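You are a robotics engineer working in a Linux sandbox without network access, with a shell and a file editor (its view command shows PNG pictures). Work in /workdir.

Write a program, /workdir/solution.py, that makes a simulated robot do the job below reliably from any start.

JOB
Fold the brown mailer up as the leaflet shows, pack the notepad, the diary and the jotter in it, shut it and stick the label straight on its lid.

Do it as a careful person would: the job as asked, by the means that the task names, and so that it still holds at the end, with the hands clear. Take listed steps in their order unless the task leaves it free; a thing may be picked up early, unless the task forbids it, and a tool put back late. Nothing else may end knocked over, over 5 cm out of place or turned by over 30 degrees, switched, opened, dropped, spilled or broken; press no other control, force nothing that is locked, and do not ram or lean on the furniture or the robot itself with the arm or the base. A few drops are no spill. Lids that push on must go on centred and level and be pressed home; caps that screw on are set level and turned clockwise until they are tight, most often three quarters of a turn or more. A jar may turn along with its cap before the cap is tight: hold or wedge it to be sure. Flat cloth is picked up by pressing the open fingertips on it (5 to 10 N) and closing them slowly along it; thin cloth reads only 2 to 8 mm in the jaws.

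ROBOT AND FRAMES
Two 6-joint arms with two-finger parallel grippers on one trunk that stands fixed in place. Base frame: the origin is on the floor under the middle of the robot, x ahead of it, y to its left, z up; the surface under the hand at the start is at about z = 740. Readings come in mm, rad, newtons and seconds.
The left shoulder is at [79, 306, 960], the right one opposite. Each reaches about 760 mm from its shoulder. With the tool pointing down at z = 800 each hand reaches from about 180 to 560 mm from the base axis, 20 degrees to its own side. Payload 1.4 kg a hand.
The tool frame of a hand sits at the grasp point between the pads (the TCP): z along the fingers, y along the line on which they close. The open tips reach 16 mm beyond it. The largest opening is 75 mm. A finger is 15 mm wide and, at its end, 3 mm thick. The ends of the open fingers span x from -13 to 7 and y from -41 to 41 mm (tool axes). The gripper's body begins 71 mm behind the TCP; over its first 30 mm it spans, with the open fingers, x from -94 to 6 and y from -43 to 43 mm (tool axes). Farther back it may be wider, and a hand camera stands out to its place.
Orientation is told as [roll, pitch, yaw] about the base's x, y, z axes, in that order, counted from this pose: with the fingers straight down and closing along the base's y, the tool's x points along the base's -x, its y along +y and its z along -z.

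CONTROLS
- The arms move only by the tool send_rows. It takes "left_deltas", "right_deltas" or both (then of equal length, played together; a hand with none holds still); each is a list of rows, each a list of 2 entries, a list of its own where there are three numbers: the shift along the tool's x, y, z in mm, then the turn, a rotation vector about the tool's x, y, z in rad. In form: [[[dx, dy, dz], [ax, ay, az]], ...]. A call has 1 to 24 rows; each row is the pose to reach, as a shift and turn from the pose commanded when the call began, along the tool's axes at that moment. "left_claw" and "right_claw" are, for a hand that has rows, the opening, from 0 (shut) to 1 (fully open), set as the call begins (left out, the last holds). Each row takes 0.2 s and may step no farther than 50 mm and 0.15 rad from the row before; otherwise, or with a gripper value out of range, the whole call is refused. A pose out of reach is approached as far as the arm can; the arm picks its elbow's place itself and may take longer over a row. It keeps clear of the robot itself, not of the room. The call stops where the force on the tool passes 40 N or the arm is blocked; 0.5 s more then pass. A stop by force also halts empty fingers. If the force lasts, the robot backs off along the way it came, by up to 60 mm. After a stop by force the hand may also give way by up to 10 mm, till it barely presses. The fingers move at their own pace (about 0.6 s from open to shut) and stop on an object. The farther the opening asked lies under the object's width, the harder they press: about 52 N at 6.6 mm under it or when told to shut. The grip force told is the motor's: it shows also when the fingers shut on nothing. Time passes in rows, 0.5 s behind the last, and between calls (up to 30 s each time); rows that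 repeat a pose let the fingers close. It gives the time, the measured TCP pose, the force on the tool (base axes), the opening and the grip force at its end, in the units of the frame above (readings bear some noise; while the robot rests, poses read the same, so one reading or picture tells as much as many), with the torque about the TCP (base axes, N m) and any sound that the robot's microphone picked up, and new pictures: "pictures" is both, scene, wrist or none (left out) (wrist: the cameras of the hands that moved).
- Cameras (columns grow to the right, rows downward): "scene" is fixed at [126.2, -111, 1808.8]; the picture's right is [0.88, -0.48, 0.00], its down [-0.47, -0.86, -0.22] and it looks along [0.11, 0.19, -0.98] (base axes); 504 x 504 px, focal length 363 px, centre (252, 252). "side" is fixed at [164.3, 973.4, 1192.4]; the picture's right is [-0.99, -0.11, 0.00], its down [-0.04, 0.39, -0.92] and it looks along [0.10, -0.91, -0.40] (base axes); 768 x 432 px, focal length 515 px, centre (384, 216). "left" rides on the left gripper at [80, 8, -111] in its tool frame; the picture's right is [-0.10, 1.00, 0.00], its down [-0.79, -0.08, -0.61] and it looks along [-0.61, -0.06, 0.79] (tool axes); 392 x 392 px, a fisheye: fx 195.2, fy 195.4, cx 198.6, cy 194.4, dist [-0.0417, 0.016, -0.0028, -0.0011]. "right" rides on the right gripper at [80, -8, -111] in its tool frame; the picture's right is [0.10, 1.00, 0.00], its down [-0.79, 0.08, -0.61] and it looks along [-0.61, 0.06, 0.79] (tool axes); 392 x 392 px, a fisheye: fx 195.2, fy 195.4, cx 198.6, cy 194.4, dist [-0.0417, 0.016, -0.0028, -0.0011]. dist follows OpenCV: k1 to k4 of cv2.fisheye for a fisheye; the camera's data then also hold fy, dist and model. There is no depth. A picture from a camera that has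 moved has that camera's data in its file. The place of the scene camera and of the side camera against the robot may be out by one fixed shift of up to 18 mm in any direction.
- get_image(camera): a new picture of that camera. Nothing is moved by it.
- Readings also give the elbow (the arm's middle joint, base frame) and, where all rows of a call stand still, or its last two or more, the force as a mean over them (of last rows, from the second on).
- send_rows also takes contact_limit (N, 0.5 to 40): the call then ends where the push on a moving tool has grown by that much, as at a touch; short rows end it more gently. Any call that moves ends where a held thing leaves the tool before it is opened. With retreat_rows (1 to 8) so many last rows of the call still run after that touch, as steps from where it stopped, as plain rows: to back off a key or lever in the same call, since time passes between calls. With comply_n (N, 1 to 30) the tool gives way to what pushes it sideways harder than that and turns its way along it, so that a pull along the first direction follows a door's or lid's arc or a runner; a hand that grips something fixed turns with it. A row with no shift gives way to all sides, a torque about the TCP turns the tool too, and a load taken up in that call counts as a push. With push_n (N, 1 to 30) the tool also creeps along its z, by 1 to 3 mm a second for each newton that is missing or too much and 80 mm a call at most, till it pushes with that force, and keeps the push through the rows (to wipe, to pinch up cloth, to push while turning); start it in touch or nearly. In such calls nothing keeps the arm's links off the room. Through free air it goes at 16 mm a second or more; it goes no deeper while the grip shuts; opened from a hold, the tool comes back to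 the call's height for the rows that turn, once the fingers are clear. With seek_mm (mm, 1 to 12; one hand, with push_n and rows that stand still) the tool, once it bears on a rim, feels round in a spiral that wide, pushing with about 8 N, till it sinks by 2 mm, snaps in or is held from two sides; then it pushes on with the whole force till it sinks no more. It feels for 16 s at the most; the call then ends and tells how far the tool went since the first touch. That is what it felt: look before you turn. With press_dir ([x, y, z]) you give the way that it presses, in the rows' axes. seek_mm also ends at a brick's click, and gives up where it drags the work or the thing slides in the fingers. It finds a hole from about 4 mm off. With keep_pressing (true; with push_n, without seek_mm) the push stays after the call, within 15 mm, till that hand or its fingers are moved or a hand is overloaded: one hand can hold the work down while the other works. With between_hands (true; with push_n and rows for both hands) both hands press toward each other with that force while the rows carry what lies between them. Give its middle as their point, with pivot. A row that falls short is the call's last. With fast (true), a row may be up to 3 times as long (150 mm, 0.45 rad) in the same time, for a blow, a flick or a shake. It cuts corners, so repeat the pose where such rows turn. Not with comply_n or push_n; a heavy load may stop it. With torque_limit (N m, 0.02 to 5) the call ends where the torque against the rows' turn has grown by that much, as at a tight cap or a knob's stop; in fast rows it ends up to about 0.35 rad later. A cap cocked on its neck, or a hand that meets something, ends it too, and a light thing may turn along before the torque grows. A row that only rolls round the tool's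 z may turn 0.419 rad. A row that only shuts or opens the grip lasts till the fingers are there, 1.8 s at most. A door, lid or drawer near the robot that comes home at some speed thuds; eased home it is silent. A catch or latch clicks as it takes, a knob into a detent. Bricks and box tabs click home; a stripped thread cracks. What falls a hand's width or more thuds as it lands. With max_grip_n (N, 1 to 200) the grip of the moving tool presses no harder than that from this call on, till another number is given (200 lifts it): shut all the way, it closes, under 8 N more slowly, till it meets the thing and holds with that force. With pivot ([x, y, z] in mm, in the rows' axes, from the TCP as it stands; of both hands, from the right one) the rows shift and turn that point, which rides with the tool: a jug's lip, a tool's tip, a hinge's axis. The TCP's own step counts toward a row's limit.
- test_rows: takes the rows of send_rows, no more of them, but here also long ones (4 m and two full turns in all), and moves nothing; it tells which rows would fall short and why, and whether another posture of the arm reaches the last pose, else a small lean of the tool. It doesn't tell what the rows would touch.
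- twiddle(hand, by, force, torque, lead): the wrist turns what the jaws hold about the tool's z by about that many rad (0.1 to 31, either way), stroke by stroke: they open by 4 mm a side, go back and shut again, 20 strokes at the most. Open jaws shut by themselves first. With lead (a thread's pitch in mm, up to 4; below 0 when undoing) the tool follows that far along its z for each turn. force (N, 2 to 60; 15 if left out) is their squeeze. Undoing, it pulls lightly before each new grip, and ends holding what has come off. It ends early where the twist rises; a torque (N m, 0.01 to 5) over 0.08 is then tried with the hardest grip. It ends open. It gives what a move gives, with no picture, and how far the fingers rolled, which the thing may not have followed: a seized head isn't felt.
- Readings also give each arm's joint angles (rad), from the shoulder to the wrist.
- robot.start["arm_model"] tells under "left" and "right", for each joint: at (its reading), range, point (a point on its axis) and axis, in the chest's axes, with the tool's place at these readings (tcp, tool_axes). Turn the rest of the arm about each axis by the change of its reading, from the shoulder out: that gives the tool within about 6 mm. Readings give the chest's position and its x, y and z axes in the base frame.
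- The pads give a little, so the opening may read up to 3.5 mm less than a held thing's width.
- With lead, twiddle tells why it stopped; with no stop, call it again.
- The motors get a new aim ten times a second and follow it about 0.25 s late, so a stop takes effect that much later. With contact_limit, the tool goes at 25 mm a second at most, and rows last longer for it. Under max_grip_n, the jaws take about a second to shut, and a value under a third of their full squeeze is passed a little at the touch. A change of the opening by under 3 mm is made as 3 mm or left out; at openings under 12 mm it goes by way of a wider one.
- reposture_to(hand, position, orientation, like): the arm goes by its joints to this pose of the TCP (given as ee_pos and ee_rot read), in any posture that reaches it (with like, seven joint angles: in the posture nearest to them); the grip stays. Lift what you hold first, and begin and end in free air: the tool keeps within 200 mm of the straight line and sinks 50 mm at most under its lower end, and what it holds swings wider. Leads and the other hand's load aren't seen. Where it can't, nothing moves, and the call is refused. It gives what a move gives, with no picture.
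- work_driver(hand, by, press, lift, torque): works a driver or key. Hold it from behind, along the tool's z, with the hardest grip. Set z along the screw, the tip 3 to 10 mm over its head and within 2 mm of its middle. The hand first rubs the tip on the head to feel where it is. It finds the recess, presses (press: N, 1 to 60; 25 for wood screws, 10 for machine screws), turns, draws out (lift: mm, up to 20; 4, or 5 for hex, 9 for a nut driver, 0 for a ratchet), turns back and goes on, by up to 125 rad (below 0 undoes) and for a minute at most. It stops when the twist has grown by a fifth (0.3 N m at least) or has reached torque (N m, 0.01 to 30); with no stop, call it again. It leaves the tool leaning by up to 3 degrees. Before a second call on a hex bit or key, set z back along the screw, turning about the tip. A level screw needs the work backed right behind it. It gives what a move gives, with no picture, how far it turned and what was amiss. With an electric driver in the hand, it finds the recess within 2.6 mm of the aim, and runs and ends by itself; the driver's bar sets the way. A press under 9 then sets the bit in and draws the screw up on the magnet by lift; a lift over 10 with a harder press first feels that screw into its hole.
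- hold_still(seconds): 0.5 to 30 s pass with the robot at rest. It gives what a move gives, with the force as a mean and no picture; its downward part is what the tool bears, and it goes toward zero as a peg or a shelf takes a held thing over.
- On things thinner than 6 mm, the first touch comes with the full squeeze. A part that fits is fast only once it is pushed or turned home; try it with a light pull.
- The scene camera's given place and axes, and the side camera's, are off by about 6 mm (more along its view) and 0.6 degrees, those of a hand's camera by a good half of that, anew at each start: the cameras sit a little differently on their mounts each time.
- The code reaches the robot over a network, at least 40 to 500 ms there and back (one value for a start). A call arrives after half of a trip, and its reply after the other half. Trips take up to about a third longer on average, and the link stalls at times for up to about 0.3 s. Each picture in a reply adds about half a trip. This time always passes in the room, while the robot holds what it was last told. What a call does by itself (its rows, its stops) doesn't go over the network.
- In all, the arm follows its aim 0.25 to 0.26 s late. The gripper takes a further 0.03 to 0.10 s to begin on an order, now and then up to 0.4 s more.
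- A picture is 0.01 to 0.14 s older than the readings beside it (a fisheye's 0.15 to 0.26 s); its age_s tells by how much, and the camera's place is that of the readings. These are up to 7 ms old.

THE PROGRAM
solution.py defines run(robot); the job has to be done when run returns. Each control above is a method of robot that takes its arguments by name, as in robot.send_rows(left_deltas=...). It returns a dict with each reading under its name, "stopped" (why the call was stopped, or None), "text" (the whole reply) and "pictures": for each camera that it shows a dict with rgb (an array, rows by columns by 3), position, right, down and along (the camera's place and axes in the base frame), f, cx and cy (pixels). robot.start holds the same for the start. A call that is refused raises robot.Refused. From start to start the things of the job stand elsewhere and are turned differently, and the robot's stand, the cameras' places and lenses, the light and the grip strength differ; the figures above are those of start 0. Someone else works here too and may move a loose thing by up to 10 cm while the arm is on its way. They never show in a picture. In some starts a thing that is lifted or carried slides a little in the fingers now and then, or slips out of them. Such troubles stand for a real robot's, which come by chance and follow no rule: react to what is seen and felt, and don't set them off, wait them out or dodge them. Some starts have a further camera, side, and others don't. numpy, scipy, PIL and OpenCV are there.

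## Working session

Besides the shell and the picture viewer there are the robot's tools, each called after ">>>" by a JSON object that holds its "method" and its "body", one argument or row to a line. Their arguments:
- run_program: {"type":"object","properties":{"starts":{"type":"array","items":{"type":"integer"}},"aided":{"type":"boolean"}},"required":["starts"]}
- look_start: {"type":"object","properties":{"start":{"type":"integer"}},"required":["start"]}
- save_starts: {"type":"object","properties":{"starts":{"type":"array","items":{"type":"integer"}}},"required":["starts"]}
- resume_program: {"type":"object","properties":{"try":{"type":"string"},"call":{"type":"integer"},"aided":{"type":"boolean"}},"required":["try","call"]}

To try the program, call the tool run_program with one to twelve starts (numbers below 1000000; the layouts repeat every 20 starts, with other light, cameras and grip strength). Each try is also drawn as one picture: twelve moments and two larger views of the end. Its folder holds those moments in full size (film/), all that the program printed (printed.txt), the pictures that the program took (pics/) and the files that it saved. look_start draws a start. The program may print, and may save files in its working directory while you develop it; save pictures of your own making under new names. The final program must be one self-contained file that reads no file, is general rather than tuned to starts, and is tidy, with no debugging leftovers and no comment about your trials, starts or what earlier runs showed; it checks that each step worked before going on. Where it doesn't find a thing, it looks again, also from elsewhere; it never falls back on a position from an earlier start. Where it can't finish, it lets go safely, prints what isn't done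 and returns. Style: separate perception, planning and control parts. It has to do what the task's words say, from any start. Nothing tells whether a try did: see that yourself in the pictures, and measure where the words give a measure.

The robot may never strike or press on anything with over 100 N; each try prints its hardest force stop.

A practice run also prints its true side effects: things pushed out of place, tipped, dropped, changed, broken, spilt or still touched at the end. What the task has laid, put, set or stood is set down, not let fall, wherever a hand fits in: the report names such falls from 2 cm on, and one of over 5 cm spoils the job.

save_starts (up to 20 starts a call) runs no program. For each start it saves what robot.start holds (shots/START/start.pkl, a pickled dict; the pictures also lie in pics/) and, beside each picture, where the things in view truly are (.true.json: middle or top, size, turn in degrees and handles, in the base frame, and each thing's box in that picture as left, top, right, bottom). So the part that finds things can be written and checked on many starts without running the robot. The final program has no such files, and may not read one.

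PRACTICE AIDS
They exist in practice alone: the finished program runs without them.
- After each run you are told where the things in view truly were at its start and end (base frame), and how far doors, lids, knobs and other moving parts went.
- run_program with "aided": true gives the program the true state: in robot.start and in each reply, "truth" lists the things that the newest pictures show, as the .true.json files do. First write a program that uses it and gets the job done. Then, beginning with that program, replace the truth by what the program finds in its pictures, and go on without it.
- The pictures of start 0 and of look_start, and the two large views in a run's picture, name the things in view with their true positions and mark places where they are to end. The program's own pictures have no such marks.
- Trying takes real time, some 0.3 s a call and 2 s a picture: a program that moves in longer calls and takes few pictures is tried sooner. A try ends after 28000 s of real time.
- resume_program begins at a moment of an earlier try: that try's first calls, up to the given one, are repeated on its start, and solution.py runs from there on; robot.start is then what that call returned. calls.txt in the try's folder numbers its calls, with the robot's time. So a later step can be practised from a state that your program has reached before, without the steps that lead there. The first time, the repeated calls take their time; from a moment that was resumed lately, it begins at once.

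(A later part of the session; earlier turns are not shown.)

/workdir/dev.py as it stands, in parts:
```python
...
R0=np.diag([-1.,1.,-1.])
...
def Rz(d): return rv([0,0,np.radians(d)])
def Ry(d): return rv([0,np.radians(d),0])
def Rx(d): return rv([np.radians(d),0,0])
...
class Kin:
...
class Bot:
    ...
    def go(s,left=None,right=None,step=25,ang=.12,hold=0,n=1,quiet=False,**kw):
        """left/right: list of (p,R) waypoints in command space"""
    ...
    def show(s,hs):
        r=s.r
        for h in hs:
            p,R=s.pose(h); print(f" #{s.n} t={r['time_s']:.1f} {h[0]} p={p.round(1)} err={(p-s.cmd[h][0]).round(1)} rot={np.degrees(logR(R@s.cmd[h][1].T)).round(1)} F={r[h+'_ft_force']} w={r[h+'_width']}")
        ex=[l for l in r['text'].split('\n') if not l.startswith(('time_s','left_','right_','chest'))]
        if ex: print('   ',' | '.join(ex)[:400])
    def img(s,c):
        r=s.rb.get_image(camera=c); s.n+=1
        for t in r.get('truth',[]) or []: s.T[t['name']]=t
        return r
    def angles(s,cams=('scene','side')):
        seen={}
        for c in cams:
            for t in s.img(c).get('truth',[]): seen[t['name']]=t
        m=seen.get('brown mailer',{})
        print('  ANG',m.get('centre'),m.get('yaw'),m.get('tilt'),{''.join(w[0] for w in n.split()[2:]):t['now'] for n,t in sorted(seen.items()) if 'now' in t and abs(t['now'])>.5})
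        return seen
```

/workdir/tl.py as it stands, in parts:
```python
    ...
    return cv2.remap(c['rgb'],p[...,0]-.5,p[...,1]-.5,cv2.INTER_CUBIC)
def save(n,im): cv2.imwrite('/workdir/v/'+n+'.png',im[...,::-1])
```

>>> {"method": "run_program", "body": {
  "starts": [5],
  "aided": true
}}

```text
start 5: the program ran to its end; ended at 14 s after 10 calls; force stops 0; side effects: none; picture: runs/002_start5/film.png
truly, at the start (base frame, mm): brown mailer middle [333.0, 7.0, 741.0], turned -97.0 degrees; notepad middle [252.0, 469.0, 748.0], turned 24.0 degrees; brown mailer inside top [337.0, 6.0, 743.0], turned -97.0 degrees; diary middle [395.0, 364.0, 748.0], turned 93.0 degrees; jotter middle [486.0, 336.0, 748.0], turned -78.0 degrees; label middle [294.0, -288.0, 815.0], turned -113.0 degrees; brown mailer front wall middle [245.0, 17.0, 741.0], turned to 0.0 degrees (shut 90.0, open 0.0); brown mailer right front ear middle [231.0, -113.0, 741.0], turned to -0.0 degrees (shut 90.0, open 0.0); brown mailer right outer wall middle [317.0, -130.0, 741.0], turned to -0.0 degrees (shut 90.0, open 0.0); brown mailer right wall top middle [313.0, -162.0, 741.0], turned to -0.0 degrees (shut 90.0, open 0.0); brown mailer back wall middle [420.0, -4.0, 742.0], turned to 0.0 degrees (shut 90.0, open 0.0); brown mailer right back ear middle [403.0, -134.0, 742.0], turned to -0.0 degrees (shut 90.0, open 0.0); brown mailer right inner wall middle [309.0, -194.0, 741.0], turned to -0.0 degrees (shut 90.0, open 0.0); brown mailer left front ear middle [262.0, 147.0, 741.0], turned to -0.0 degrees (shut 90.0, open 0.0); brown mailer left outer wall middle [349.0, 143.0, 741.0], turned to -0.0 degrees (shut 90.0, open 0.0); brown mailer left wall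 top middle [353.0, 175.0, 741.0], turned to -0.0 degrees (shut 90.0, open 0.0)
truly, at the end (base frame, mm): brown mailer middle [333.0, 7.0, 741.0], turned -97.0 degrees; notepad middle [252.0, 469.0, 748.0], turned 24.0 degrees; brown mailer inside top [337.0, 6.0, 743.0], turned -97.0 degrees; diary middle [395.0, 364.0, 748.0], turned 93.0 degrees; jotter middle [486.0, 336.0, 748.0], turned -78.0 degrees; label middle [294.0, -288.0, 815.0], turned -113.0 degrees; brown mailer right outer wall middle [317.0, -130.0, 741.0], turned to -0.0 degrees (shut 90.0, open 0.0); brown mailer right wall top middle [313.0, -162.0, 741.0], turned to -0.0 degrees (shut 90.0, open 0.0); brown mailer right back ear middle [403.0, -134.0, 742.0], turned to -0.0 degrees (shut 90.0, open 0.0); brown mailer right front ear middle [231.0, -113.0, 741.0], turned to -0.0 degrees (shut 90.0, open 0.0); brown mailer right inner wall middle [309.0, -194.0, 741.0], turned to -0.0 degrees (shut 90.0, open 0.0); brown mailer back wall middle [420.0, -4.0, 742.0], turned to 0.0 degrees (shut 90.0, open 0.0); brown mailer front wall middle [245.0, 17.0, 741.0], turned to 0.0 degrees (shut 90.0, open 0.0); brown mailer right lid wing middle [493.0, -131.0, 742.0], turned to 0.0 degrees (shut 90.0, open 0.0); brown mailer left outer wall middle [349.0, 143.0, 741.0], turned to -0.0 degrees (shut 90.0, open 0.0); brown mailer left front ear middle [262.0, 147.0, 741.0], turned to -0.0 degrees (shut 90.0, open 0.0)
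truly, parts that move: brown mailer front wall turns from 90 (shut) to 0 (open) degrees: 0 at the start, 0 to 0 on the way, 0 at the end; brown mailer right front ear turns from 90 (shut) to 0 (open) degrees: -0 at the start, -0 to -0 on the way, -0 at the end; brown mailer right outer wall turns from 90 (shut) to 0 (open) degrees: -0 at the start, -0 to -0 on the way, -0 at the end; brown mailer right wall top turns from 90 (shut) to 0 (open) degrees: -0 at the start, -0 to -0 on the way, -0 at the end; brown mailer back wall turns from 90 (shut) to 0 (open) degrees: 0 at the start, 0 to 0 on the way, 0 at the end; brown mailer right back ear turns from 90 (shut) to 0 (open) degrees: -0 at the start, -0 to -0 on the way, -0 at the end; brown mailer right inner wall turns from 90 (shut) to 0 (open) degrees: -0 at the start, -0 to -0 on the way, -0 at the end; brown mailer left front ear turns from 90 (shut) to 0 (open) degrees: -0 at the start, -0 to -0 on the way, -0 at the end
/workdir/runs/002_start5 ['.link', 'solution.py', 'printed.txt', 'pics'] solution.py
['brown mailer', 'notepad', 'brown mailer inside', 'diary', 'jotter', 'label', 'brown mailer front wall', 'brown mailer right front ear', 'brown mailer right outer wall', 'brown mailer right wall top', 'brown mailer back wall', 'brown mailer right back ear', 'brown mailer right inner wall', 'brown mailer left front ear', 'brown mailer left outer wall', 'brown mailer left wall top']
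 #1 t=3.0 l p=[326.5 133.  901.1] err=[-3.5  3.   1.1] rot=[-0.1  0.5 -0.1] F=[-3.3, 2.7, -1.0] w=75.0
 #1 t=3.0 r p=[ 329.5 -129.2  901.7] err=[-0.5  0.8  1.7] rot=[-0.1 -0.1 -0. ] F=[0.6, 1.6, 0.7] w=75.0
    left joints allow a turn about the tool's z of: [2.618, -1.571] | right joints allow a turn about the tool's z of: [1.571, -2.618]
wall 1.6196849346160889
dict_keys(['stopped', 'text', 'taken', 'truth', 'pictures'])
taken
wall 2.249544858932495
 #6 t=8.1 l p=[329.6  71.  954.3] err=[-0.4  1.  -5.7] rot=[0.6 0.5 0.3] F=[-1.4, -1.3, -2.1] w=75.0
 #6 t=8.1 r p=[329.3 -91.7 901.1] err=[-0.7 -1.7  1.1] rot=[ 0.1 -0.4  0.2] F=[-3.7, -1.3, -1.3] w=0.0
    left joints allow a turn about the tool's z of: [1.047, -3.142] | right joints allow a turn about the tool's z of: [1.396, -1.047]
 #7 t=10.7 r p=[329.9 -76.5 901. ] err=[ -0.1 -16.5   1. ] rot=[  0.3  -0.2 -43.4] F=[-3.9, -4.1, -1.0] w=0.0
    right hand out of reach, approached as far as the arm can: row 8 (row 8: the arm would meet the other arm; short by 1.0 mm and 0.07 rad) | right joints allow a turn about the tool's z of: [2.269, 0.0]
 #9 t=13.3 r p=[330.2 -75.4 901. ] err=[  0.2 -15.4   1. ] rot=[  0.3  -0.2 -43.2] F=[-1.5, -0.7, 0.1] w=75.0
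    right joints allow a turn about the tool's z of: [2.269, 0.0]
wall 12.467389583587646
```

```bash
cd /workdir; ls runs/002_start5 runs/002_start5/pics | grep -v json; cat runs/002_start5/calls.txt | cut -c1-200; cat > mont.py <<'E'
import sys,cv2,numpy as np
# mont.py out cols height file[:x0,y0,x1,y1] ...
out,cols,H=sys.argv[1],int(sys.argv[2]),int(sys.argv[3]); ims=[]
for a in sys.argv[4:]:
    f,*c=a.split(':'); im=cv2.imread(f)
    if c: x0,y0,x1,y1=map(int,c[0].split(',')); im=im[y0:y1,x0:x1]
    im=(255*(im/255.)**.75).astype(np.uint8)
    im=cv2.resize(im,(int(im.shape[1]*H/im.shape[0]),H),interpolation=cv2.INTER_CUBIC if H>im.shape[0] else cv2.INTER_AREA)
    cv2.putText(im,f.split('/')[-1][:-4],(3,14),0,.5,(0,255,255),1); ims.append(im)
rows=[np.hstack(ims[i:i+cols]) for i in range(0,len(ims),cols)]; W=max(r.shape[1] for r in rows)
cv2.imwrite('/workdir/v/'+out+'.png',np.vstack([np.pad(r,((0,0),(0,W-r.shape[1]),(0,0))) for r in rows]))
E
```

```text
runs/002_start5:
calls.txt
film
film.png
pics
printed.txt
solution.py

runs/002_start5/pics:
000_left.png
000_right.png
000_scene.png
000_side.png
002_left.png
003_right.png
004_side.png
005_scene.png
006_left.png
006_right.png
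006_scene.png
007_right.png
007_scene.png
008_left.png
010_left.png
1 3.0 s send_rows
2 3.2 s get_image
3 3.5 s get_image
4 3.8 s get_image
5 4.1 s get_image
6 8.1 s send_rows
7 10.7 s send_rows
8 11.1 s get_image
9 13.3 s send_rows
10 13.5 s get_image
```

```bash
cd /workdir; P=runs/002_start5/pics; python3 mont.py a 2 700 $P/002_left.png $P/003_right.png $P/006_left.png $P/010_left.png;  python3 mont.py b 1 700 $P/004_side.png:200,50,600,330
```

```text
(no output)
```

View /workdir/v/a.png

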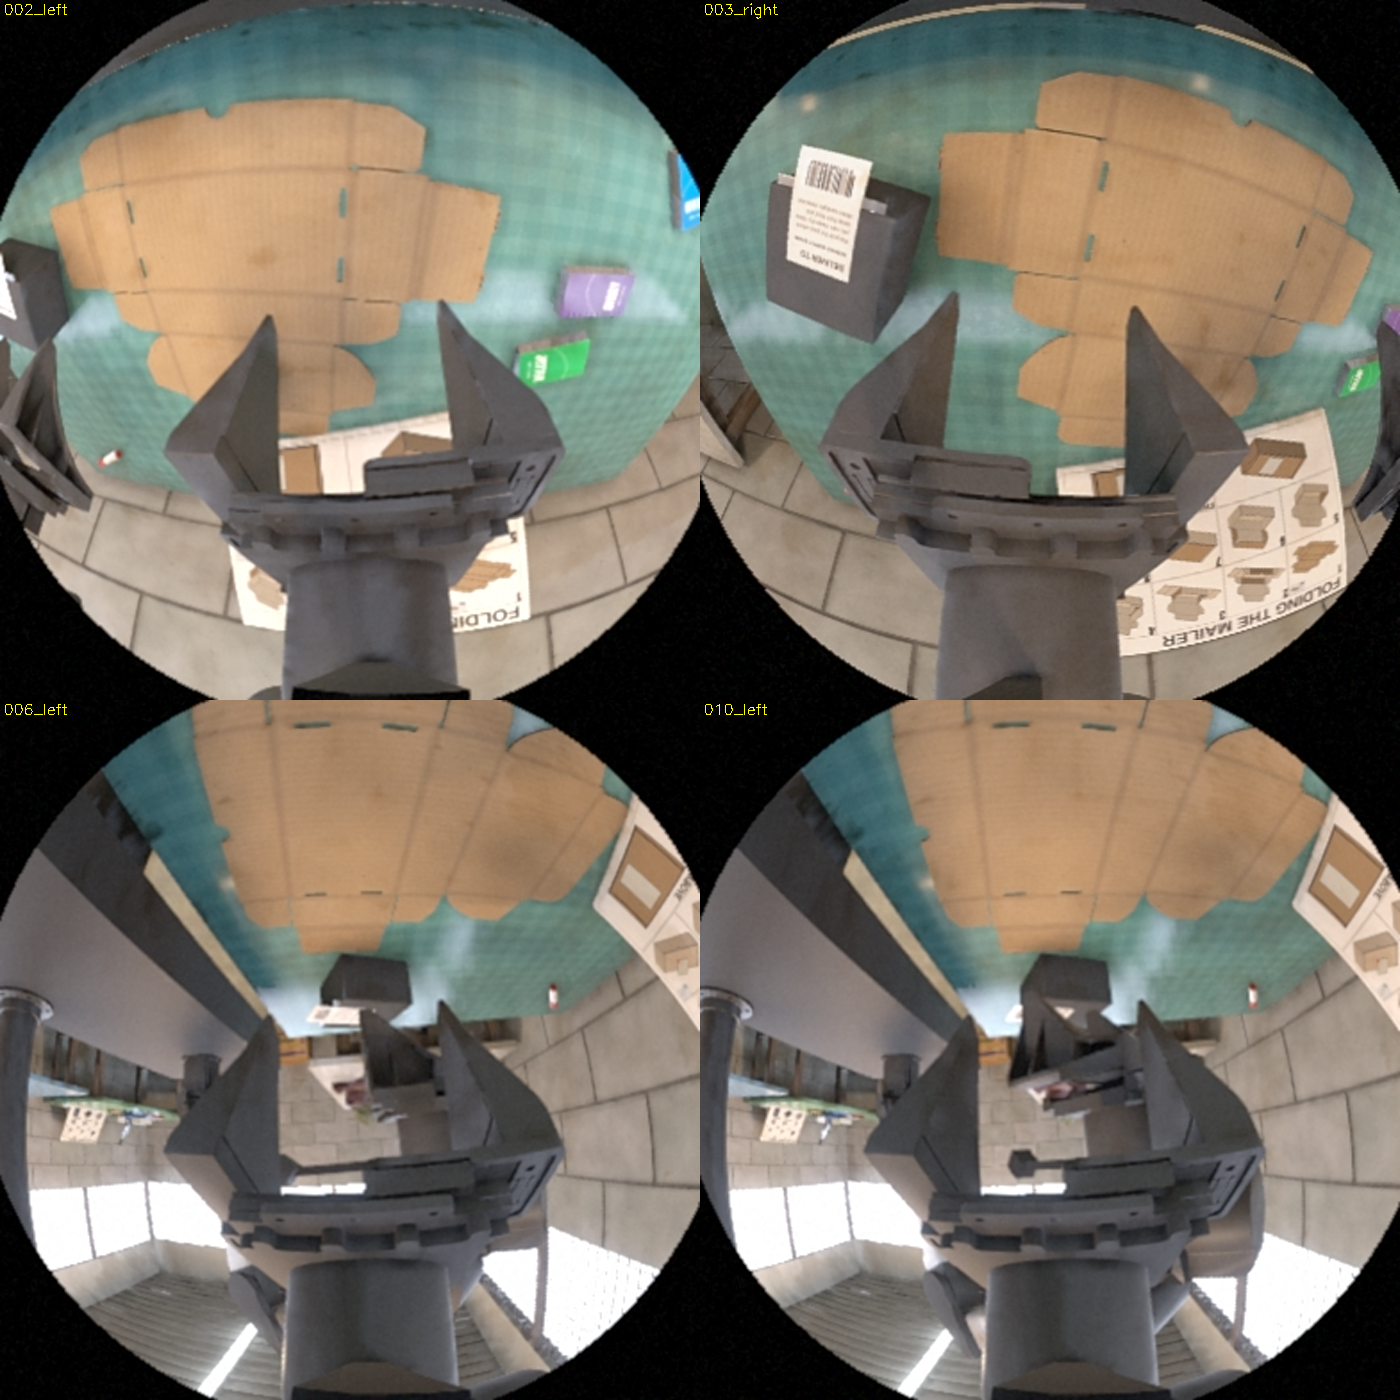

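View /workdir/v/b.png

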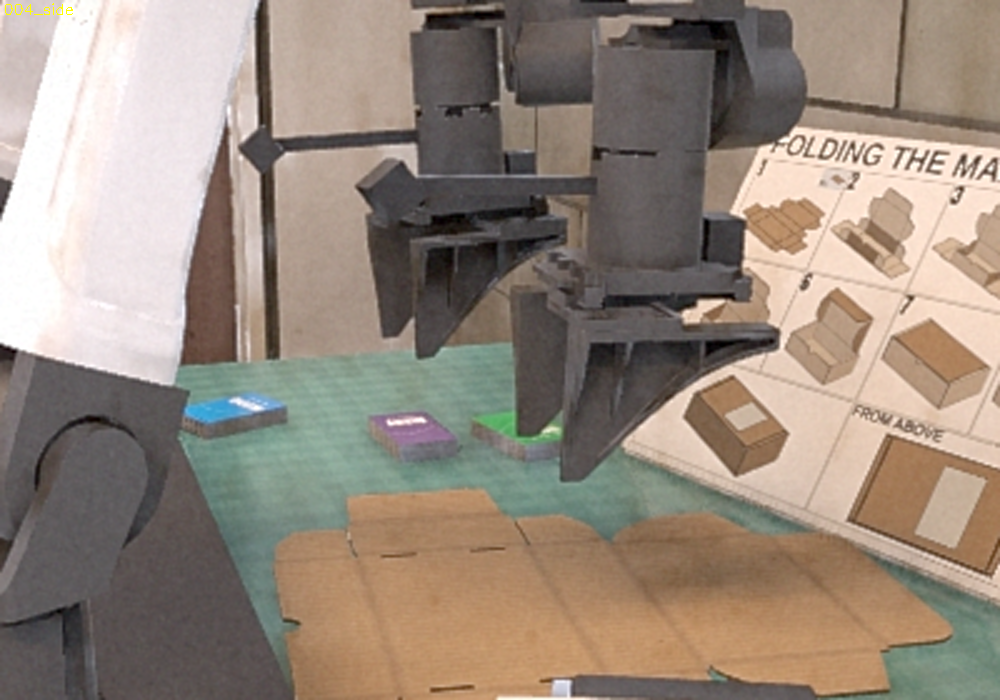

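```bash
cd /workdir
cat > solution.py <<'E'
import sys
sys.path.insert(0,'/workdir')
from dev import *
def run(robot):
    b=Bot(robot); m=b.T['brown mailer']; yaw=m['yaw']+90; C=np.array([*m['centre'][:2],740.]); M=Rz(yaw)
    def P(u,v,z): return C+M@np.array([u,v,z])
    def tip(p,R,y=0): return (p-R@np.array([0,y,16.]),R)
    RL=M@Rx(-20)@R0   # fingers point toward -v
    RR=M@R0
    b.go(left=tip(P(0,250,40),RL,37.5),right=tip(P(0,-50,40),RR),right_claw=0,hold=2)
    for z in (15,8,4,0,-4,-8):
        b.go(left=tip(P(0,250,max(z,-4)),RL,37.5),right=tip(P(0,-50,z),RR),hold=2)
    b.img('left'); b.img('side')
    for v in (240,232,226,220,215):
        b.go(left=tip(P(0,v,-3),RL,37.5),hold=2,step=5)
    b.img('left'); b.angles()
    for v,z in ((215,3),(215,10),(212,20),(205,35)):
        b.go(left=tip(P(0,v,z),RL,37.5),hold=2,step=5); b.img('left'); b.angles(['side'])
E
```

```text
(no output)
```

>>> {"method": "run_program", "body": {
  "starts": [5],
  "aided": true
}}

```text
start 5: the program ran to its end; ended at 29 s after 29 calls; force stops 0; side effects: order box is still touched; order box left inner is still touched; picture: runs/003_start5/film.png
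truly, at the start (base frame, mm): brown mailer middle [333.0, 7.0, 741.0], turned -97.0 degrees; notepad middle [252.0, 469.0, 748.0], turned 24.0 degrees; brown mailer inside top [337.0, 6.0, 743.0], turned -97.0 degrees; diary middle [395.0, 364.0, 748.0], turned 93.0 degrees; jotter middle [486.0, 336.0, 748.0], turned -78.0 degrees; label middle [294.0, -288.0, 815.0], turned -113.0 degrees; brown mailer front wall middle [245.0, 17.0, 741.0], turned to 0.0 degrees (shut 90.0, open 0.0); brown mailer right front ear middle [231.0, -113.0, 741.0], turned to -0.0 degrees (shut 90.0, open 0.0); brown mailer right outer wall middle [317.0, -130.0, 741.0], turned to -0.0 degrees (shut 90.0, open 0.0); brown mailer right wall top middle [313.0, -162.0, 741.0], turned to -0.0 degrees (shut 90.0, open 0.0); brown mailer back wall middle [420.0, -4.0, 742.0], turned to 0.0 degrees (shut 90.0, open 0.0); brown mailer right back ear middle [403.0, -134.0, 742.0], turned to -0.0 degrees (shut 90.0, open 0.0); brown mailer right inner wall middle [309.0, -194.0, 741.0], turned to -0.0 degrees (shut 90.0, open 0.0); brown mailer left front ear middle [262.0, 147.0, 741.0], turned to -0.0 degrees (shut 90.0, open 0.0); brown mailer left outer wall middle [349.0, 143.0, 741.0], turned to -0.0 degrees (shut 90.0, open 0.0); brown mailer left wall top middle [353.0, 175.0, 741.0], turned to -0.0 degrees (shut 90.0, open 0.0)
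truly, at the end (base frame, mm): brown mailer middle [331.0, 3.0, 741.0], turned -95.0 degrees; notepad middle [252.0, 469.0, 748.0], turned 24.0 degrees; brown mailer inside top [335.0, 3.0, 743.0], turned -95.0 degrees; diary middle [395.0, 364.0, 748.0], turned 93.0 degrees; jotter middle [486.0, 336.0, 748.0], turned -78.0 degrees; label middle [294.0, -288.0, 815.0], turned -113.0 degrees; brown mailer left inner wall middle [350.0, 202.0, 760.0], turned to 5.9 degrees (shut 90.0, open 0.0); brown mailer left wall top middle [347.0, 172.0, 750.0], turned to 6.4 degrees (shut 90.0, open 0.0); brown mailer left outer wall middle [344.0, 140.0, 745.0], turned to 7.1 degrees (shut 90.0, open 0.0); brown mailer right outer wall middle [317.0, -133.0, 742.0], turned to 0.0 degrees (shut 90.0, open 0.0); brown mailer back wall middle [418.0, -5.0, 741.0], turned to 0.0 degrees (shut 90.0, open 0.0); brown mailer front wall middle [243.0, 12.0, 742.0], turned to 0.0 degrees (shut 90.0, open 0.0); brown mailer left back ear middle [429.0, 126.0, 742.0], turned to 0.0 degrees (shut 90.0, open 0.0); brown mailer right back ear middle [404.0, -135.0, 742.0], turned to 0.0 degrees (shut 90.0, open 0.0); brown mailer right wall top middle [314.0, -166.0, 742.0], turned to -0.0 degrees (shut 90.0, open 0.0); brown mailer right front ear middle [232.0, -119.0, 742.0], turned to 0.0 degrees (shut 90.0, open 0.0)
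truly, parts that move: brown mailer front wall turns from 90 (shut) to 0 (open) degrees: 0 at the start, 0 to 0 on the way, 0 at the end; brown mailer right front ear turns from 90 (shut) to 0 (open) degrees: -0 at the start, -0 to -0 on the way, 0 at the end; brown mailer right outer wall turns from 90 (shut) to 0 (open) degrees: -0 at the start, -0 to -0 on the way, 0 at the end; brown mailer right wall top turns from 90 (shut) to 0 (open) degrees: -0 at the start, -0 to -0 on the way, -0 at the end; brown mailer back wall turns from 90 (shut) to 0 (open) degrees: 0 at the start, 0 to 0 on the way, 0 at the end; brown mailer right back ear turns from 90 (shut) to 0 (open) degrees: -0 at the start, -0 to -0 on the way, 0 at the end; brown mailer right inner wall turns from 90 (shut) to 0 (open) degrees: -0 at the start, -0 to -0 on the way, -0 at the end; brown mailer left front ear turns from 90 (shut) to 0 (open) degrees: -0 at the start, -0 to -0 on the way, -0 at the end
ol's z of: [1.222, -2.967]
 #6 t=9.6 l p=[362.6 227.2 767.9] err=[2.8 1.6 4. ] rot=[ 0.4 -0.3  0.4] F=[-0.4, 0.0, 3.6] w=75.0
 #6 t=9.6 r p=[328.1 -39.8 760.3] err=[1.2 2.8 8.3] rot=[ 0.3 -0.4  0. ] F=[-0.1, 0.9, 3.0] w=0.0
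    left joints allow a turn about the tool's z of: [2.094, -2.094] | right joints allow a turn about the tool's z of: [1.222, -2.967]
 #7 t=10.9 l p=[362.6 227.2 767.9] err=[2.8 1.6 4. ] rot=[ 0.4 -0.3  0.4] F=[-0.9, -0.2, 2.5] w=75.0
 #7 t=10.9 r p=[328.1 -39.7 760. ] err=[ 1.2  2.9 12. ] rot=[ 0.3 -0.4  0. ] F=[-1.1, -0.1, 5.1] w=0.0
    left joints allow a turn about the tool's z of: [2.094, -2.094] | right joints allow a turn about the tool's z of: [1.222, -2.967]
 #10 t=13.2 l p=[362.3 225.7 767.5] err=[ 3.7 10.   2.6] rot=[ 1.4 -0.3  0.5] F=[3.2, 2.4, 3.3] w=75.0
    left joints allow a turn about the tool's z of: [2.094, -2.094]
 #11 t=14.7 l p=[362.5 224.6 766.5] err=[ 4.9 16.9  1.6] rot=[ 3.2 -0.5  0.3] F=[3.1, 5.4, 3.6] w=75.0
    left joints allow a turn about the tool's z of: [2.094, -2.094]
 #12 t=16.2 l p=[362.2 223.3 765.9] err=[ 5.3 21.5  1. ] rot=[ 4.3 -0.6  0.4] F=[2.9, 6.0, 4.0] w=75.0
    left joints allow a turn about the tool's z of: [2.094, -2.094]
 #13 t=17.7 l p=[362.1 220.9 765.5] err=[ 5.9 25.1  0.6] rot=[ 5.1 -0.7  0.3] F=[3.3, 6.7, 4.8] w=75.0
    left joints allow a turn about the tool's z of: [2.094, -2.094]
 #14 t=19.0 l p=[360.7 202.3 766.5] err=[ 5.1 11.4  1.6] rot=[ 2.7 -0.9 -0.3] F=[2.6, 3.0, 3.3] w=75.0
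    left joints allow a turn about the tool's z of: [2.094, -2.094]
  ANG [333.0, 6.0, 741.0] -97.0 0 {}
 #18 t=21.4 l p=[360.7 202.4 766.5] err=[ 5.1 11.5 -4.4] rot=[ 2.7 -0.9 -0.3] F=[2.8, 1.8, 0.9] w=75.0
    left joints allow a turn about the tool's z of: [2.094, -2.094]
  ANG [333.0, 6.0, 741.0] -97.0 0 {}
 #21 t=23.5 l p=[360.3 202.1 770.6] err=[ 4.7 11.2 -7.3] rot=[ 2.7 -0.9 -0.3] F=[2.7, 2.5, -1.5] w=75.0
    left joints allow a turn about the tool's z of: [2.094, -2.094]
  ANG [333.0, 6.0, 741.0] -97.0 0 {'low': 1.6}
 #24 t=25.8 l p=[358.2 201.2 780.4] err=[ 3.  13.3 -7.5] rot=[ 2.7 -0.7  0. ] F=[2.0, 3.6, -2.2] w=75.0
    left joints allow a turn about the tool's z of: [2.094, -2.094]
  ANG [332.0, 6.0, 741.0] -96.0 0 {'liw': 2.3, 'low': 4.1, 'lwt': 2.6}
 #27 t=28.3 l p=[354.1 196.2 794.1] err=[-0.3 15.3 -8.8] rot=[ 3.  0. -0.] F=[0.5, 4.3, -0.9] w=75.0
    left joints allow a turn about the tool's z of: [2.269, -2.094]
  ANG [331.0, 3.0, 741.0] -95.0 0 {'liw': 5.9, 'low': 7.1, 'lwt': 6.4}
```

```bash
cd /workdir; sed -i "s/if not l.startswith(('time_s','left_','right_','chest'))\]/if not l.startswith(('time_s','left_','right_','chest')) and 'allow a turn' not in l]/" dev.py; grep -v allow runs/003_start5/printed.txt | head -10; P=runs/003_start5/pics; python3 mont.py a 3 450 $P/008_left.png:130,100,330,300 $P/015_left.png:130,100,330,300 $P/028_left.png:130,100,330,300 $P/009_side.png:230,120,470,330 $P/029_side.png:230,120,470,330
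```

```text
 #1 t=3.0 l p=[357.8 227.5 810.5] err=[-2.   1.9  2.6] rot=[0.5 0.2 0.4] F=[-2.6, 0.1, 0.8] w=75.0
 #1 t=3.0 r p=[327.6 -40.2 802. ] err=[0.7 2.4 6. ] rot=[ 0.3 -0.4  0.1] F=[0.2, 1.5, 1.4] w=0.0
 #2 t=4.4 l p=[362.8 227.3 786.8] err=[3.  1.7 3.9] rot=[ 0.5 -0.5  0.4] F=[0.6, 0.3, 2.7] w=75.0
 #2 t=4.4 r p=[327.2 -40.4 776.7] err=[0.3 2.2 5.7] rot=[ 0.2 -0.3  0.1] F=[-0.5, 0.0, 2.3] w=0.0
 #3 t=5.7 l p=[362.7 227.1 779.6] err=[2.9 1.5 3.7] rot=[ 0.4 -0.3  0.4] F=[0.7, 0.0, 2.0] w=75.0
 #3 t=5.7 r p=[328.1 -39.7 769.8] err=[1.2 2.9 5.8] rot=[ 0.3 -0.4  0.1] F=[0.3, -0.6, 2.5] w=0.0
 #4 t=7.0 l p=[362.4 227.1 775.1] err=[2.6 1.5 3.2] rot=[ 0.4 -0.3  0.4] F=[1.0, 0.1, 1.7] w=75.0
 #4 t=7.0 r p=[327.3 -40.5 764.9] err=[0.4 2.1 4.9] rot=[ 0.2 -0.3  0. ] F=[-1.6, -0.3, 1.2] w=0.0
 #5 t=8.3 l p=[362.  227.3 771.7] err=[2.2 1.7 3.8] rot=[ 0.4 -0.3  0.4] F=[0.3, 0.5, 1.4] w=75.0
 #5 t=8.3 r p=[327.8 -40.  761.4] err=[0.9 2.6 5.4] rot=[ 0.3 -0.4  0. ] F=[-0.4, 1.3, 1.1] w=0.0[ WARN:0@0.008] global loadsave.cpp:275 findDecoder imread_('runs/003_start5/pics/008_left.png'): can't open/read file: check file path/integrity
Traceback (most recent call last):
  File "/workdir/mont.py", line 6, in <module>
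    if c: x0,y0,x1,y1=map(int,c[0].split(',')); im=im[y0:y1,x0:x1]
                                                   ~~^^^^^^^^^^^^^
TypeError: 'NoneType' object is not subscriptable
```

View /workdir/v/a.png

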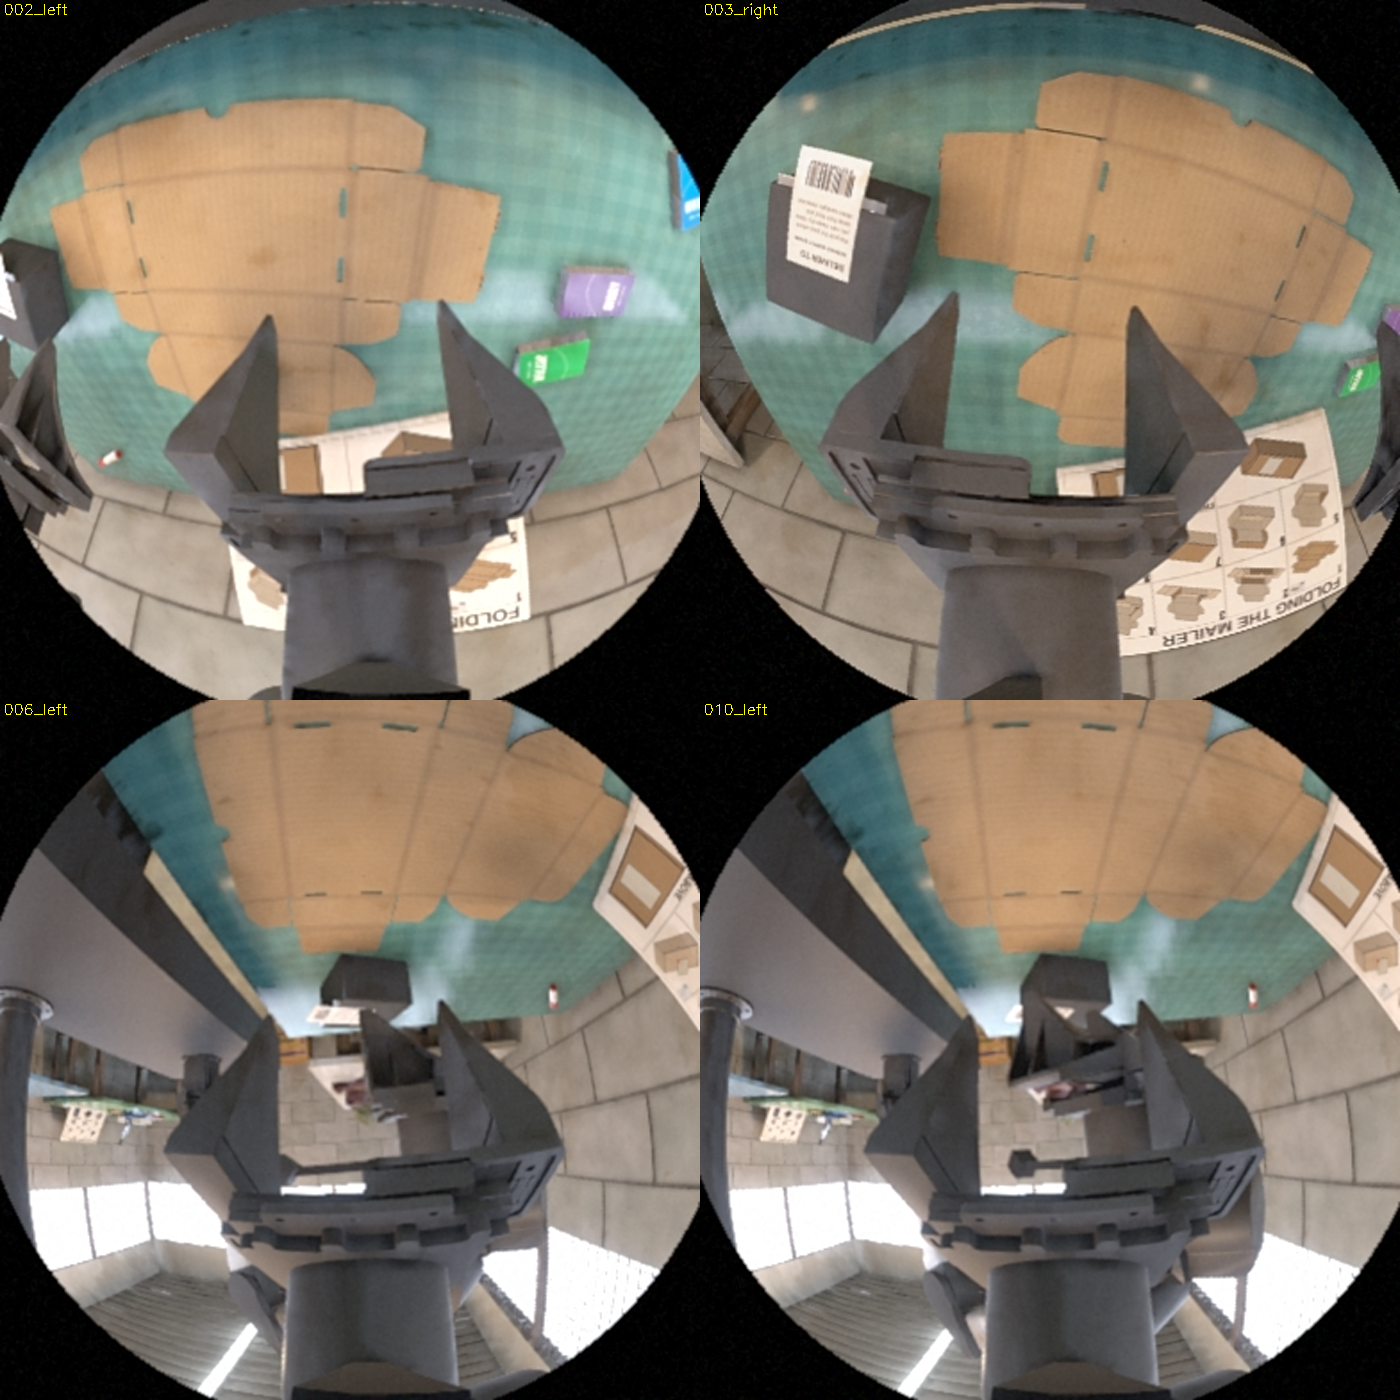

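```bash
cd /workdir; ls runs/003_start5/pics | grep png | tr '\n' ' '; cat > mont.py <<'E'
import sys,cv2,glob,os,numpy as np
# mont.py run cols height item[:x0,y0,x1,y1] ...   item = glob in runs/<run>*/pics (or a path); writes v/a.png
run,cols,H=sys.argv[1],int(sys.argv[2]),int(sys.argv[3]); ims=[]
if os.path.exists('/workdir/v/a.png'): os.remove('/workdir/v/a.png')
for a in sys.argv[4:]:
    f,*c=a.split(':')
    for f in sorted(glob.glob(f) if '/' in f else glob.glob(f'/workdir/runs/{run}*/pics/{f}.png')):
        im=cv2.imread(f)
        if c: x0,y0,x1,y1=map(int,c[0].split(',')); im=im[y0:y1,x0:x1]
        im=(255*(im/255.)**.8).astype(np.uint8)
        im=cv2.resize(im,(int(im.shape[1]*H/im.shape[0]),H),interpolation=cv2.INTER_CUBIC if H>im.shape[0] else cv2.INTER_AREA)
        cv2.putText(im,f.split('/')[-1][:-4],(3,14),0,.5,(0,255,255),1); ims.append(im)
rows=[np.hstack(ims[i:i+cols]) for i in range(0,len(ims),cols)]; W=max(r.shape[1] for r in rows)
cv2.imwrite('/workdir/v/a.png',np.vstack([np.pad(r,((0,0),(0,W-r.shape[1]),(0,0))) for r in rows]))
E
python3 mont.py 003 4 300 '*[1-9]_left:150,100,330,280' '0[02]?_side:230,120,470,330'
```

```text
000_left.png 000_right.png 000_scene.png 000_side.png 010_left.png 011_side.png 018_left.png 019_scene.png 020_side.png 022_left.png 023_side.png 025_left.png 026_side.png 029_left.png 030_side.png 032_left.png 033_side.png 
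```

View /workdir/v/a.png

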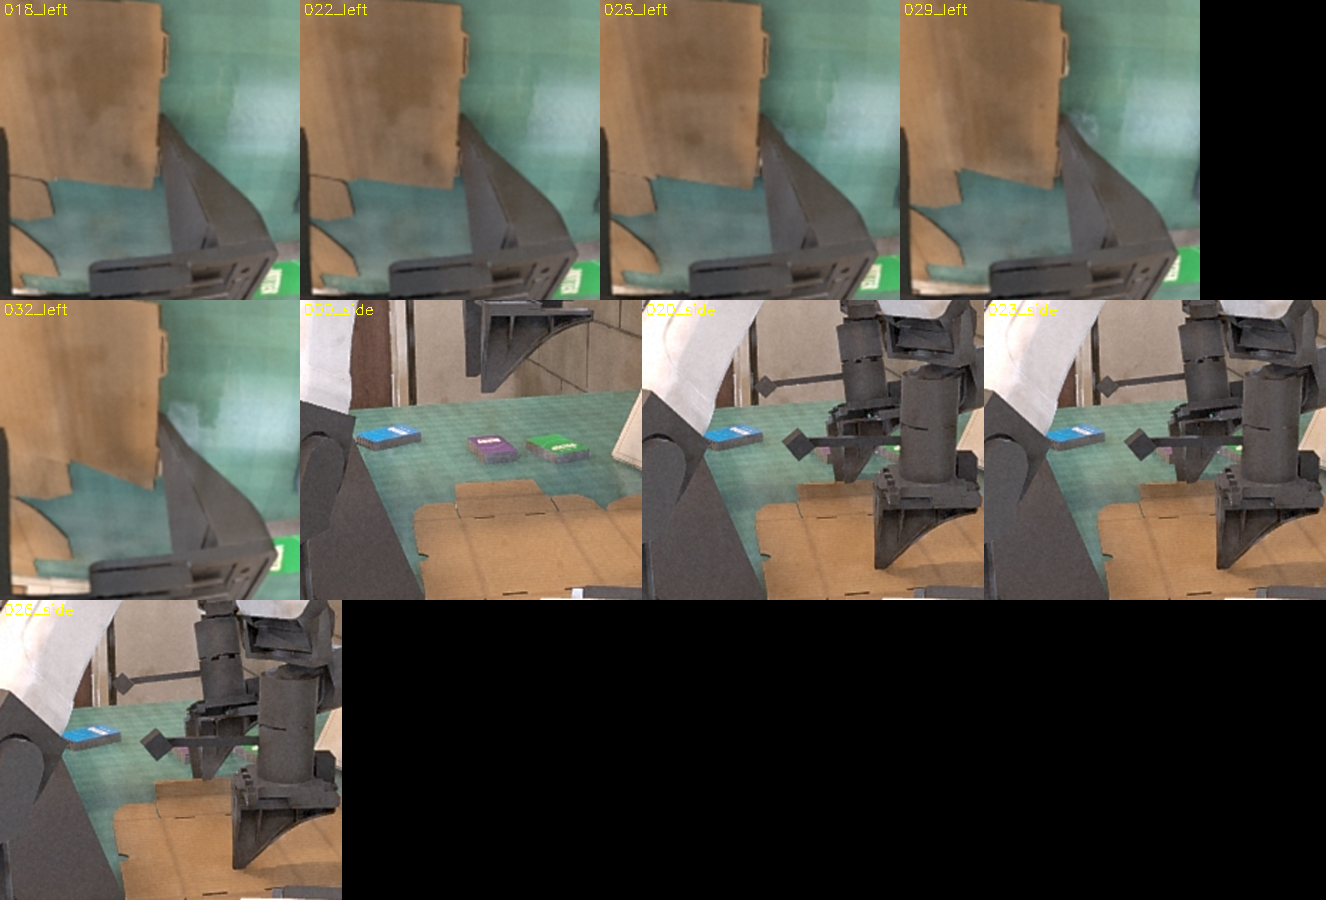

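```bash
cd /workdir
cat >> dev.py <<'E'
import sys,builtins
def tofile():
    sys.stdout=open('log.txt','w',buffering=1)
def snap(b,name,cams=('side',)):
    import cv2
    seen={}
    for c in cams:
        r=b.img(c); p=r['pictures'][c]; cv2.imwrite(f'pics/{name}_{c}.png',p['rgb'][...,::-1])
        for t in r.get('truth',[]): seen[t['name']]=t
        pickle.dump(dict(pic=p,truth=r.get('truth'),read={k:v for k,v in b.r.items() if k not in('pictures','truth','text')}),open(f'pics/{name}_{c}.pkl','wb'))
    m=seen.get('brown mailer',{})
    print('  ANG',name,m.get('centre'),m.get('yaw'),m.get('tilt'),{''.join(w[0] for w in n.split()[2:]):t['now'] for n,t in sorted(seen.items()) if 'now' in t and abs(t['now'])>.5})
    return seen
E
cat > solution.py <<'E'
import sys
sys.path.insert(0,'/workdir')
from dev import *
def run(robot):
    tofile()
    b=Bot(robot); m=b.T['brown mailer']; yaw=m['yaw']+90; C=np.array([*m['centre'][:2],740.]); M=Rz(yaw)
    def P(u,v,z): return C+M@np.array([u,v,z])
    def tip(p,R,y=0): return (p-R@np.array([0,y,16.]),R)
    RL=M@Ry(-12)@Rx(-15)@Rz(-60)@R0
    RR=M@Rx(12)@Rz(20)@R0
    V=60
    b.go(left=tip(P(-130,V,60),RL),right=tip(P(35,-75,60),RR),left_claw=0,right_claw=0,hold=2)
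    b.go(left=tip(P(-128,V,5),RL),right=tip(P(35,-75,5),RR),hold=2)
    b.go(left=tip(P(-128,V,-5),RL),right=tip(P(35,-75,-25),RR),hold=2)
    snap(b,'a',('left',))
    b.go(left=tip(P(-100,V,-4),RL),hold=2,step=5)
    snap(b,'b',('left',))
    b.go(left=[tip(P(-98,V,15),RL),tip(P(-88,V,35),RL)],hold=2,step=5)
    snap(b,'c',('left','side'))
    for i,(u,z) in enumerate(((-75,30),(-55,30),(-35,35),(-15,30),(-15,8))):
        b.go(left=[tip(P(-100,V,10),RL),tip(P(min(u,-60),V,30),RL),tip(P(u,V,z),RL)] if i else tip(P(u,V,z),RL),hold=2,step=10); snap(b,f'd{i}')
        b.go(left=[tip(P(min(u,-60),V,30),RL),tip(P(-90,V,20),RL),tip(P(-135,V,8),RL)],hold=2,step=15); snap(b,f'e{i}')
    robot.hold_still(seconds=20); snap(b,'f')
E
```

```text
(no output)
```

>>> {"method": "run_program", "body": {
  "starts": [5],
  "aided": true
}}

```text
start 5: the program ran to its end; ended at 67 s after 31 calls; force stops 0; side effects: order box is still touched; picture: runs/004_start5/film.png
truly, at the start (base frame, mm): brown mailer middle [333.0, 7.0, 741.0], turned -97.0 degrees; notepad middle [252.0, 469.0, 748.0], turned 24.0 degrees; brown mailer inside top [337.0, 6.0, 743.0], turned -97.0 degrees; diary middle [395.0, 364.0, 748.0], turned 93.0 degrees; jotter middle [486.0, 336.0, 748.0], turned -78.0 degrees; label middle [294.0, -288.0, 815.0], turned -113.0 degrees; brown mailer front wall middle [245.0, 17.0, 741.0], turned to 0.0 degrees (shut 90.0, open 0.0); brown mailer right front ear middle [231.0, -113.0, 741.0], turned to -0.0 degrees (shut 90.0, open 0.0); brown mailer right outer wall middle [317.0, -130.0, 741.0], turned to -0.0 degrees (shut 90.0, open 0.0); brown mailer right wall top middle [313.0, -162.0, 741.0], turned to -0.0 degrees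 (shut 90.0, open 0.0); brown mailer back wall middle [420.0, -4.0, 742.0], turned to 0.0 degrees (shut 90.0, open 0.0); brown mailer right back ear middle [403.0, -134.0, 742.0], turned to -0.0 degrees (shut 90.0, open 0.0); brown mailer right inner wall middle [309.0, -194.0, 741.0], turned to -0.0 degrees (shut 90.0, open 0.0); brown mailer left front ear middle [262.0, 147.0, 741.0], turned to -0.0 degrees (shut 90.0, open 0.0); brown mailer left outer wall middle [349.0, 143.0, 741.0], turned to -0.0 degrees (shut 90.0, open 0.0); brown mailer left wall top middle [353.0, 175.0, 741.0], turned to -0.0 degrees (shut 90.0, open 0.0)
truly, at the end (base frame, mm): brown mailer middle [333.0, 7.0, 741.0], turned -97.0 degrees; notepad middle [252.0, 469.0, 748.0], turned 24.0 degrees; brown mailer inside top [337.0, 6.0, 743.0], turned -97.0 degrees; diary middle [395.0, 364.0, 748.0], turned 93.0 degrees; jotter middle [486.0, 336.0, 748.0], turned -78.0 degrees; label middle [294.0, -288.0, 815.0], turned -113.0 degrees; brown mailer right outer wall middle [317.0, -130.0, 741.0], turned to 0.0 degrees (shut 90.0, open 0.0); brown mailer right back ear middle [403.0, -134.0, 741.0], turned to 0.0 degrees (shut 90.0, open 0.0); brown mailer right wall top middle [313.0, -162.0, 741.0], turned to -0.0 degrees (shut 90.0, open 0.0); brown mailer left front ear middle [262.0, 147.0, 741.0], turned to -0.0 degrees (shut 90.0, open 0.0); brown mailer back wall middle [420.0, -4.0, 741.0], turned to 0.0 degrees (shut 90.0, open 0.0); brown mailer front wall middle [245.0, 17.0, 741.0], turned to 0.0 degrees (shut 90.0, open 0.0); brown mailer right inner wall middle [309.0, -194.0, 741.0], turned to -0.0 degrees (shut 90.0, open 0.0); brown mailer right front ear middle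 [231.0, -113.0, 741.0], turned to 0.0 degrees (shut 90.0, open 0.0); brown mailer right lid wing middle [493.0, -131.0, 741.0], turned to 0.0 degrees (shut 90.0, open 0.0); brown mailer left outer wall middle [349.0, 143.0, 741.0], turned to -0.0 degrees (shut 90.0, open 0.0)
truly, parts that move: brown mailer front wall turns from 90 (shut) to 0 (open) degrees: 0 at the start, 0 to 0 on the way, 0 at the end; brown mailer right front ear turns from 90 (shut) to 0 (open) degrees: -0 at the start, -0 to -0 on the way, 0 at the end; brown mailer right outer wall turns from 90 (shut) to 0 (open) degrees: -0 at the start, -0 to -0 on the way, 0 at the end; brown mailer right wall top turns from 90 (shut) to 0 (open) degrees: -0 at the start, -0 to -0 on the way, -0 at the end; brown mailer back wall turns from 90 (shut) to 0 (open) degrees: 0 at the start, 0 to 0 on the way, 0 at the end; brown mailer right back ear turns from 90 (shut) to 0 (open) degrees: -0 at the start, -0 to -0 on the way, 0 at the end; brown mailer right inner wall turns from 90 (shut) to 0 (open) degrees: -0 at the start, -0 to -0 on the way, -0 at the end; brown mailer left front ear turns from 90 (shut) to 0 (open) degrees: -0 at the start, -0 to -0 on the way, -0 at the end
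```

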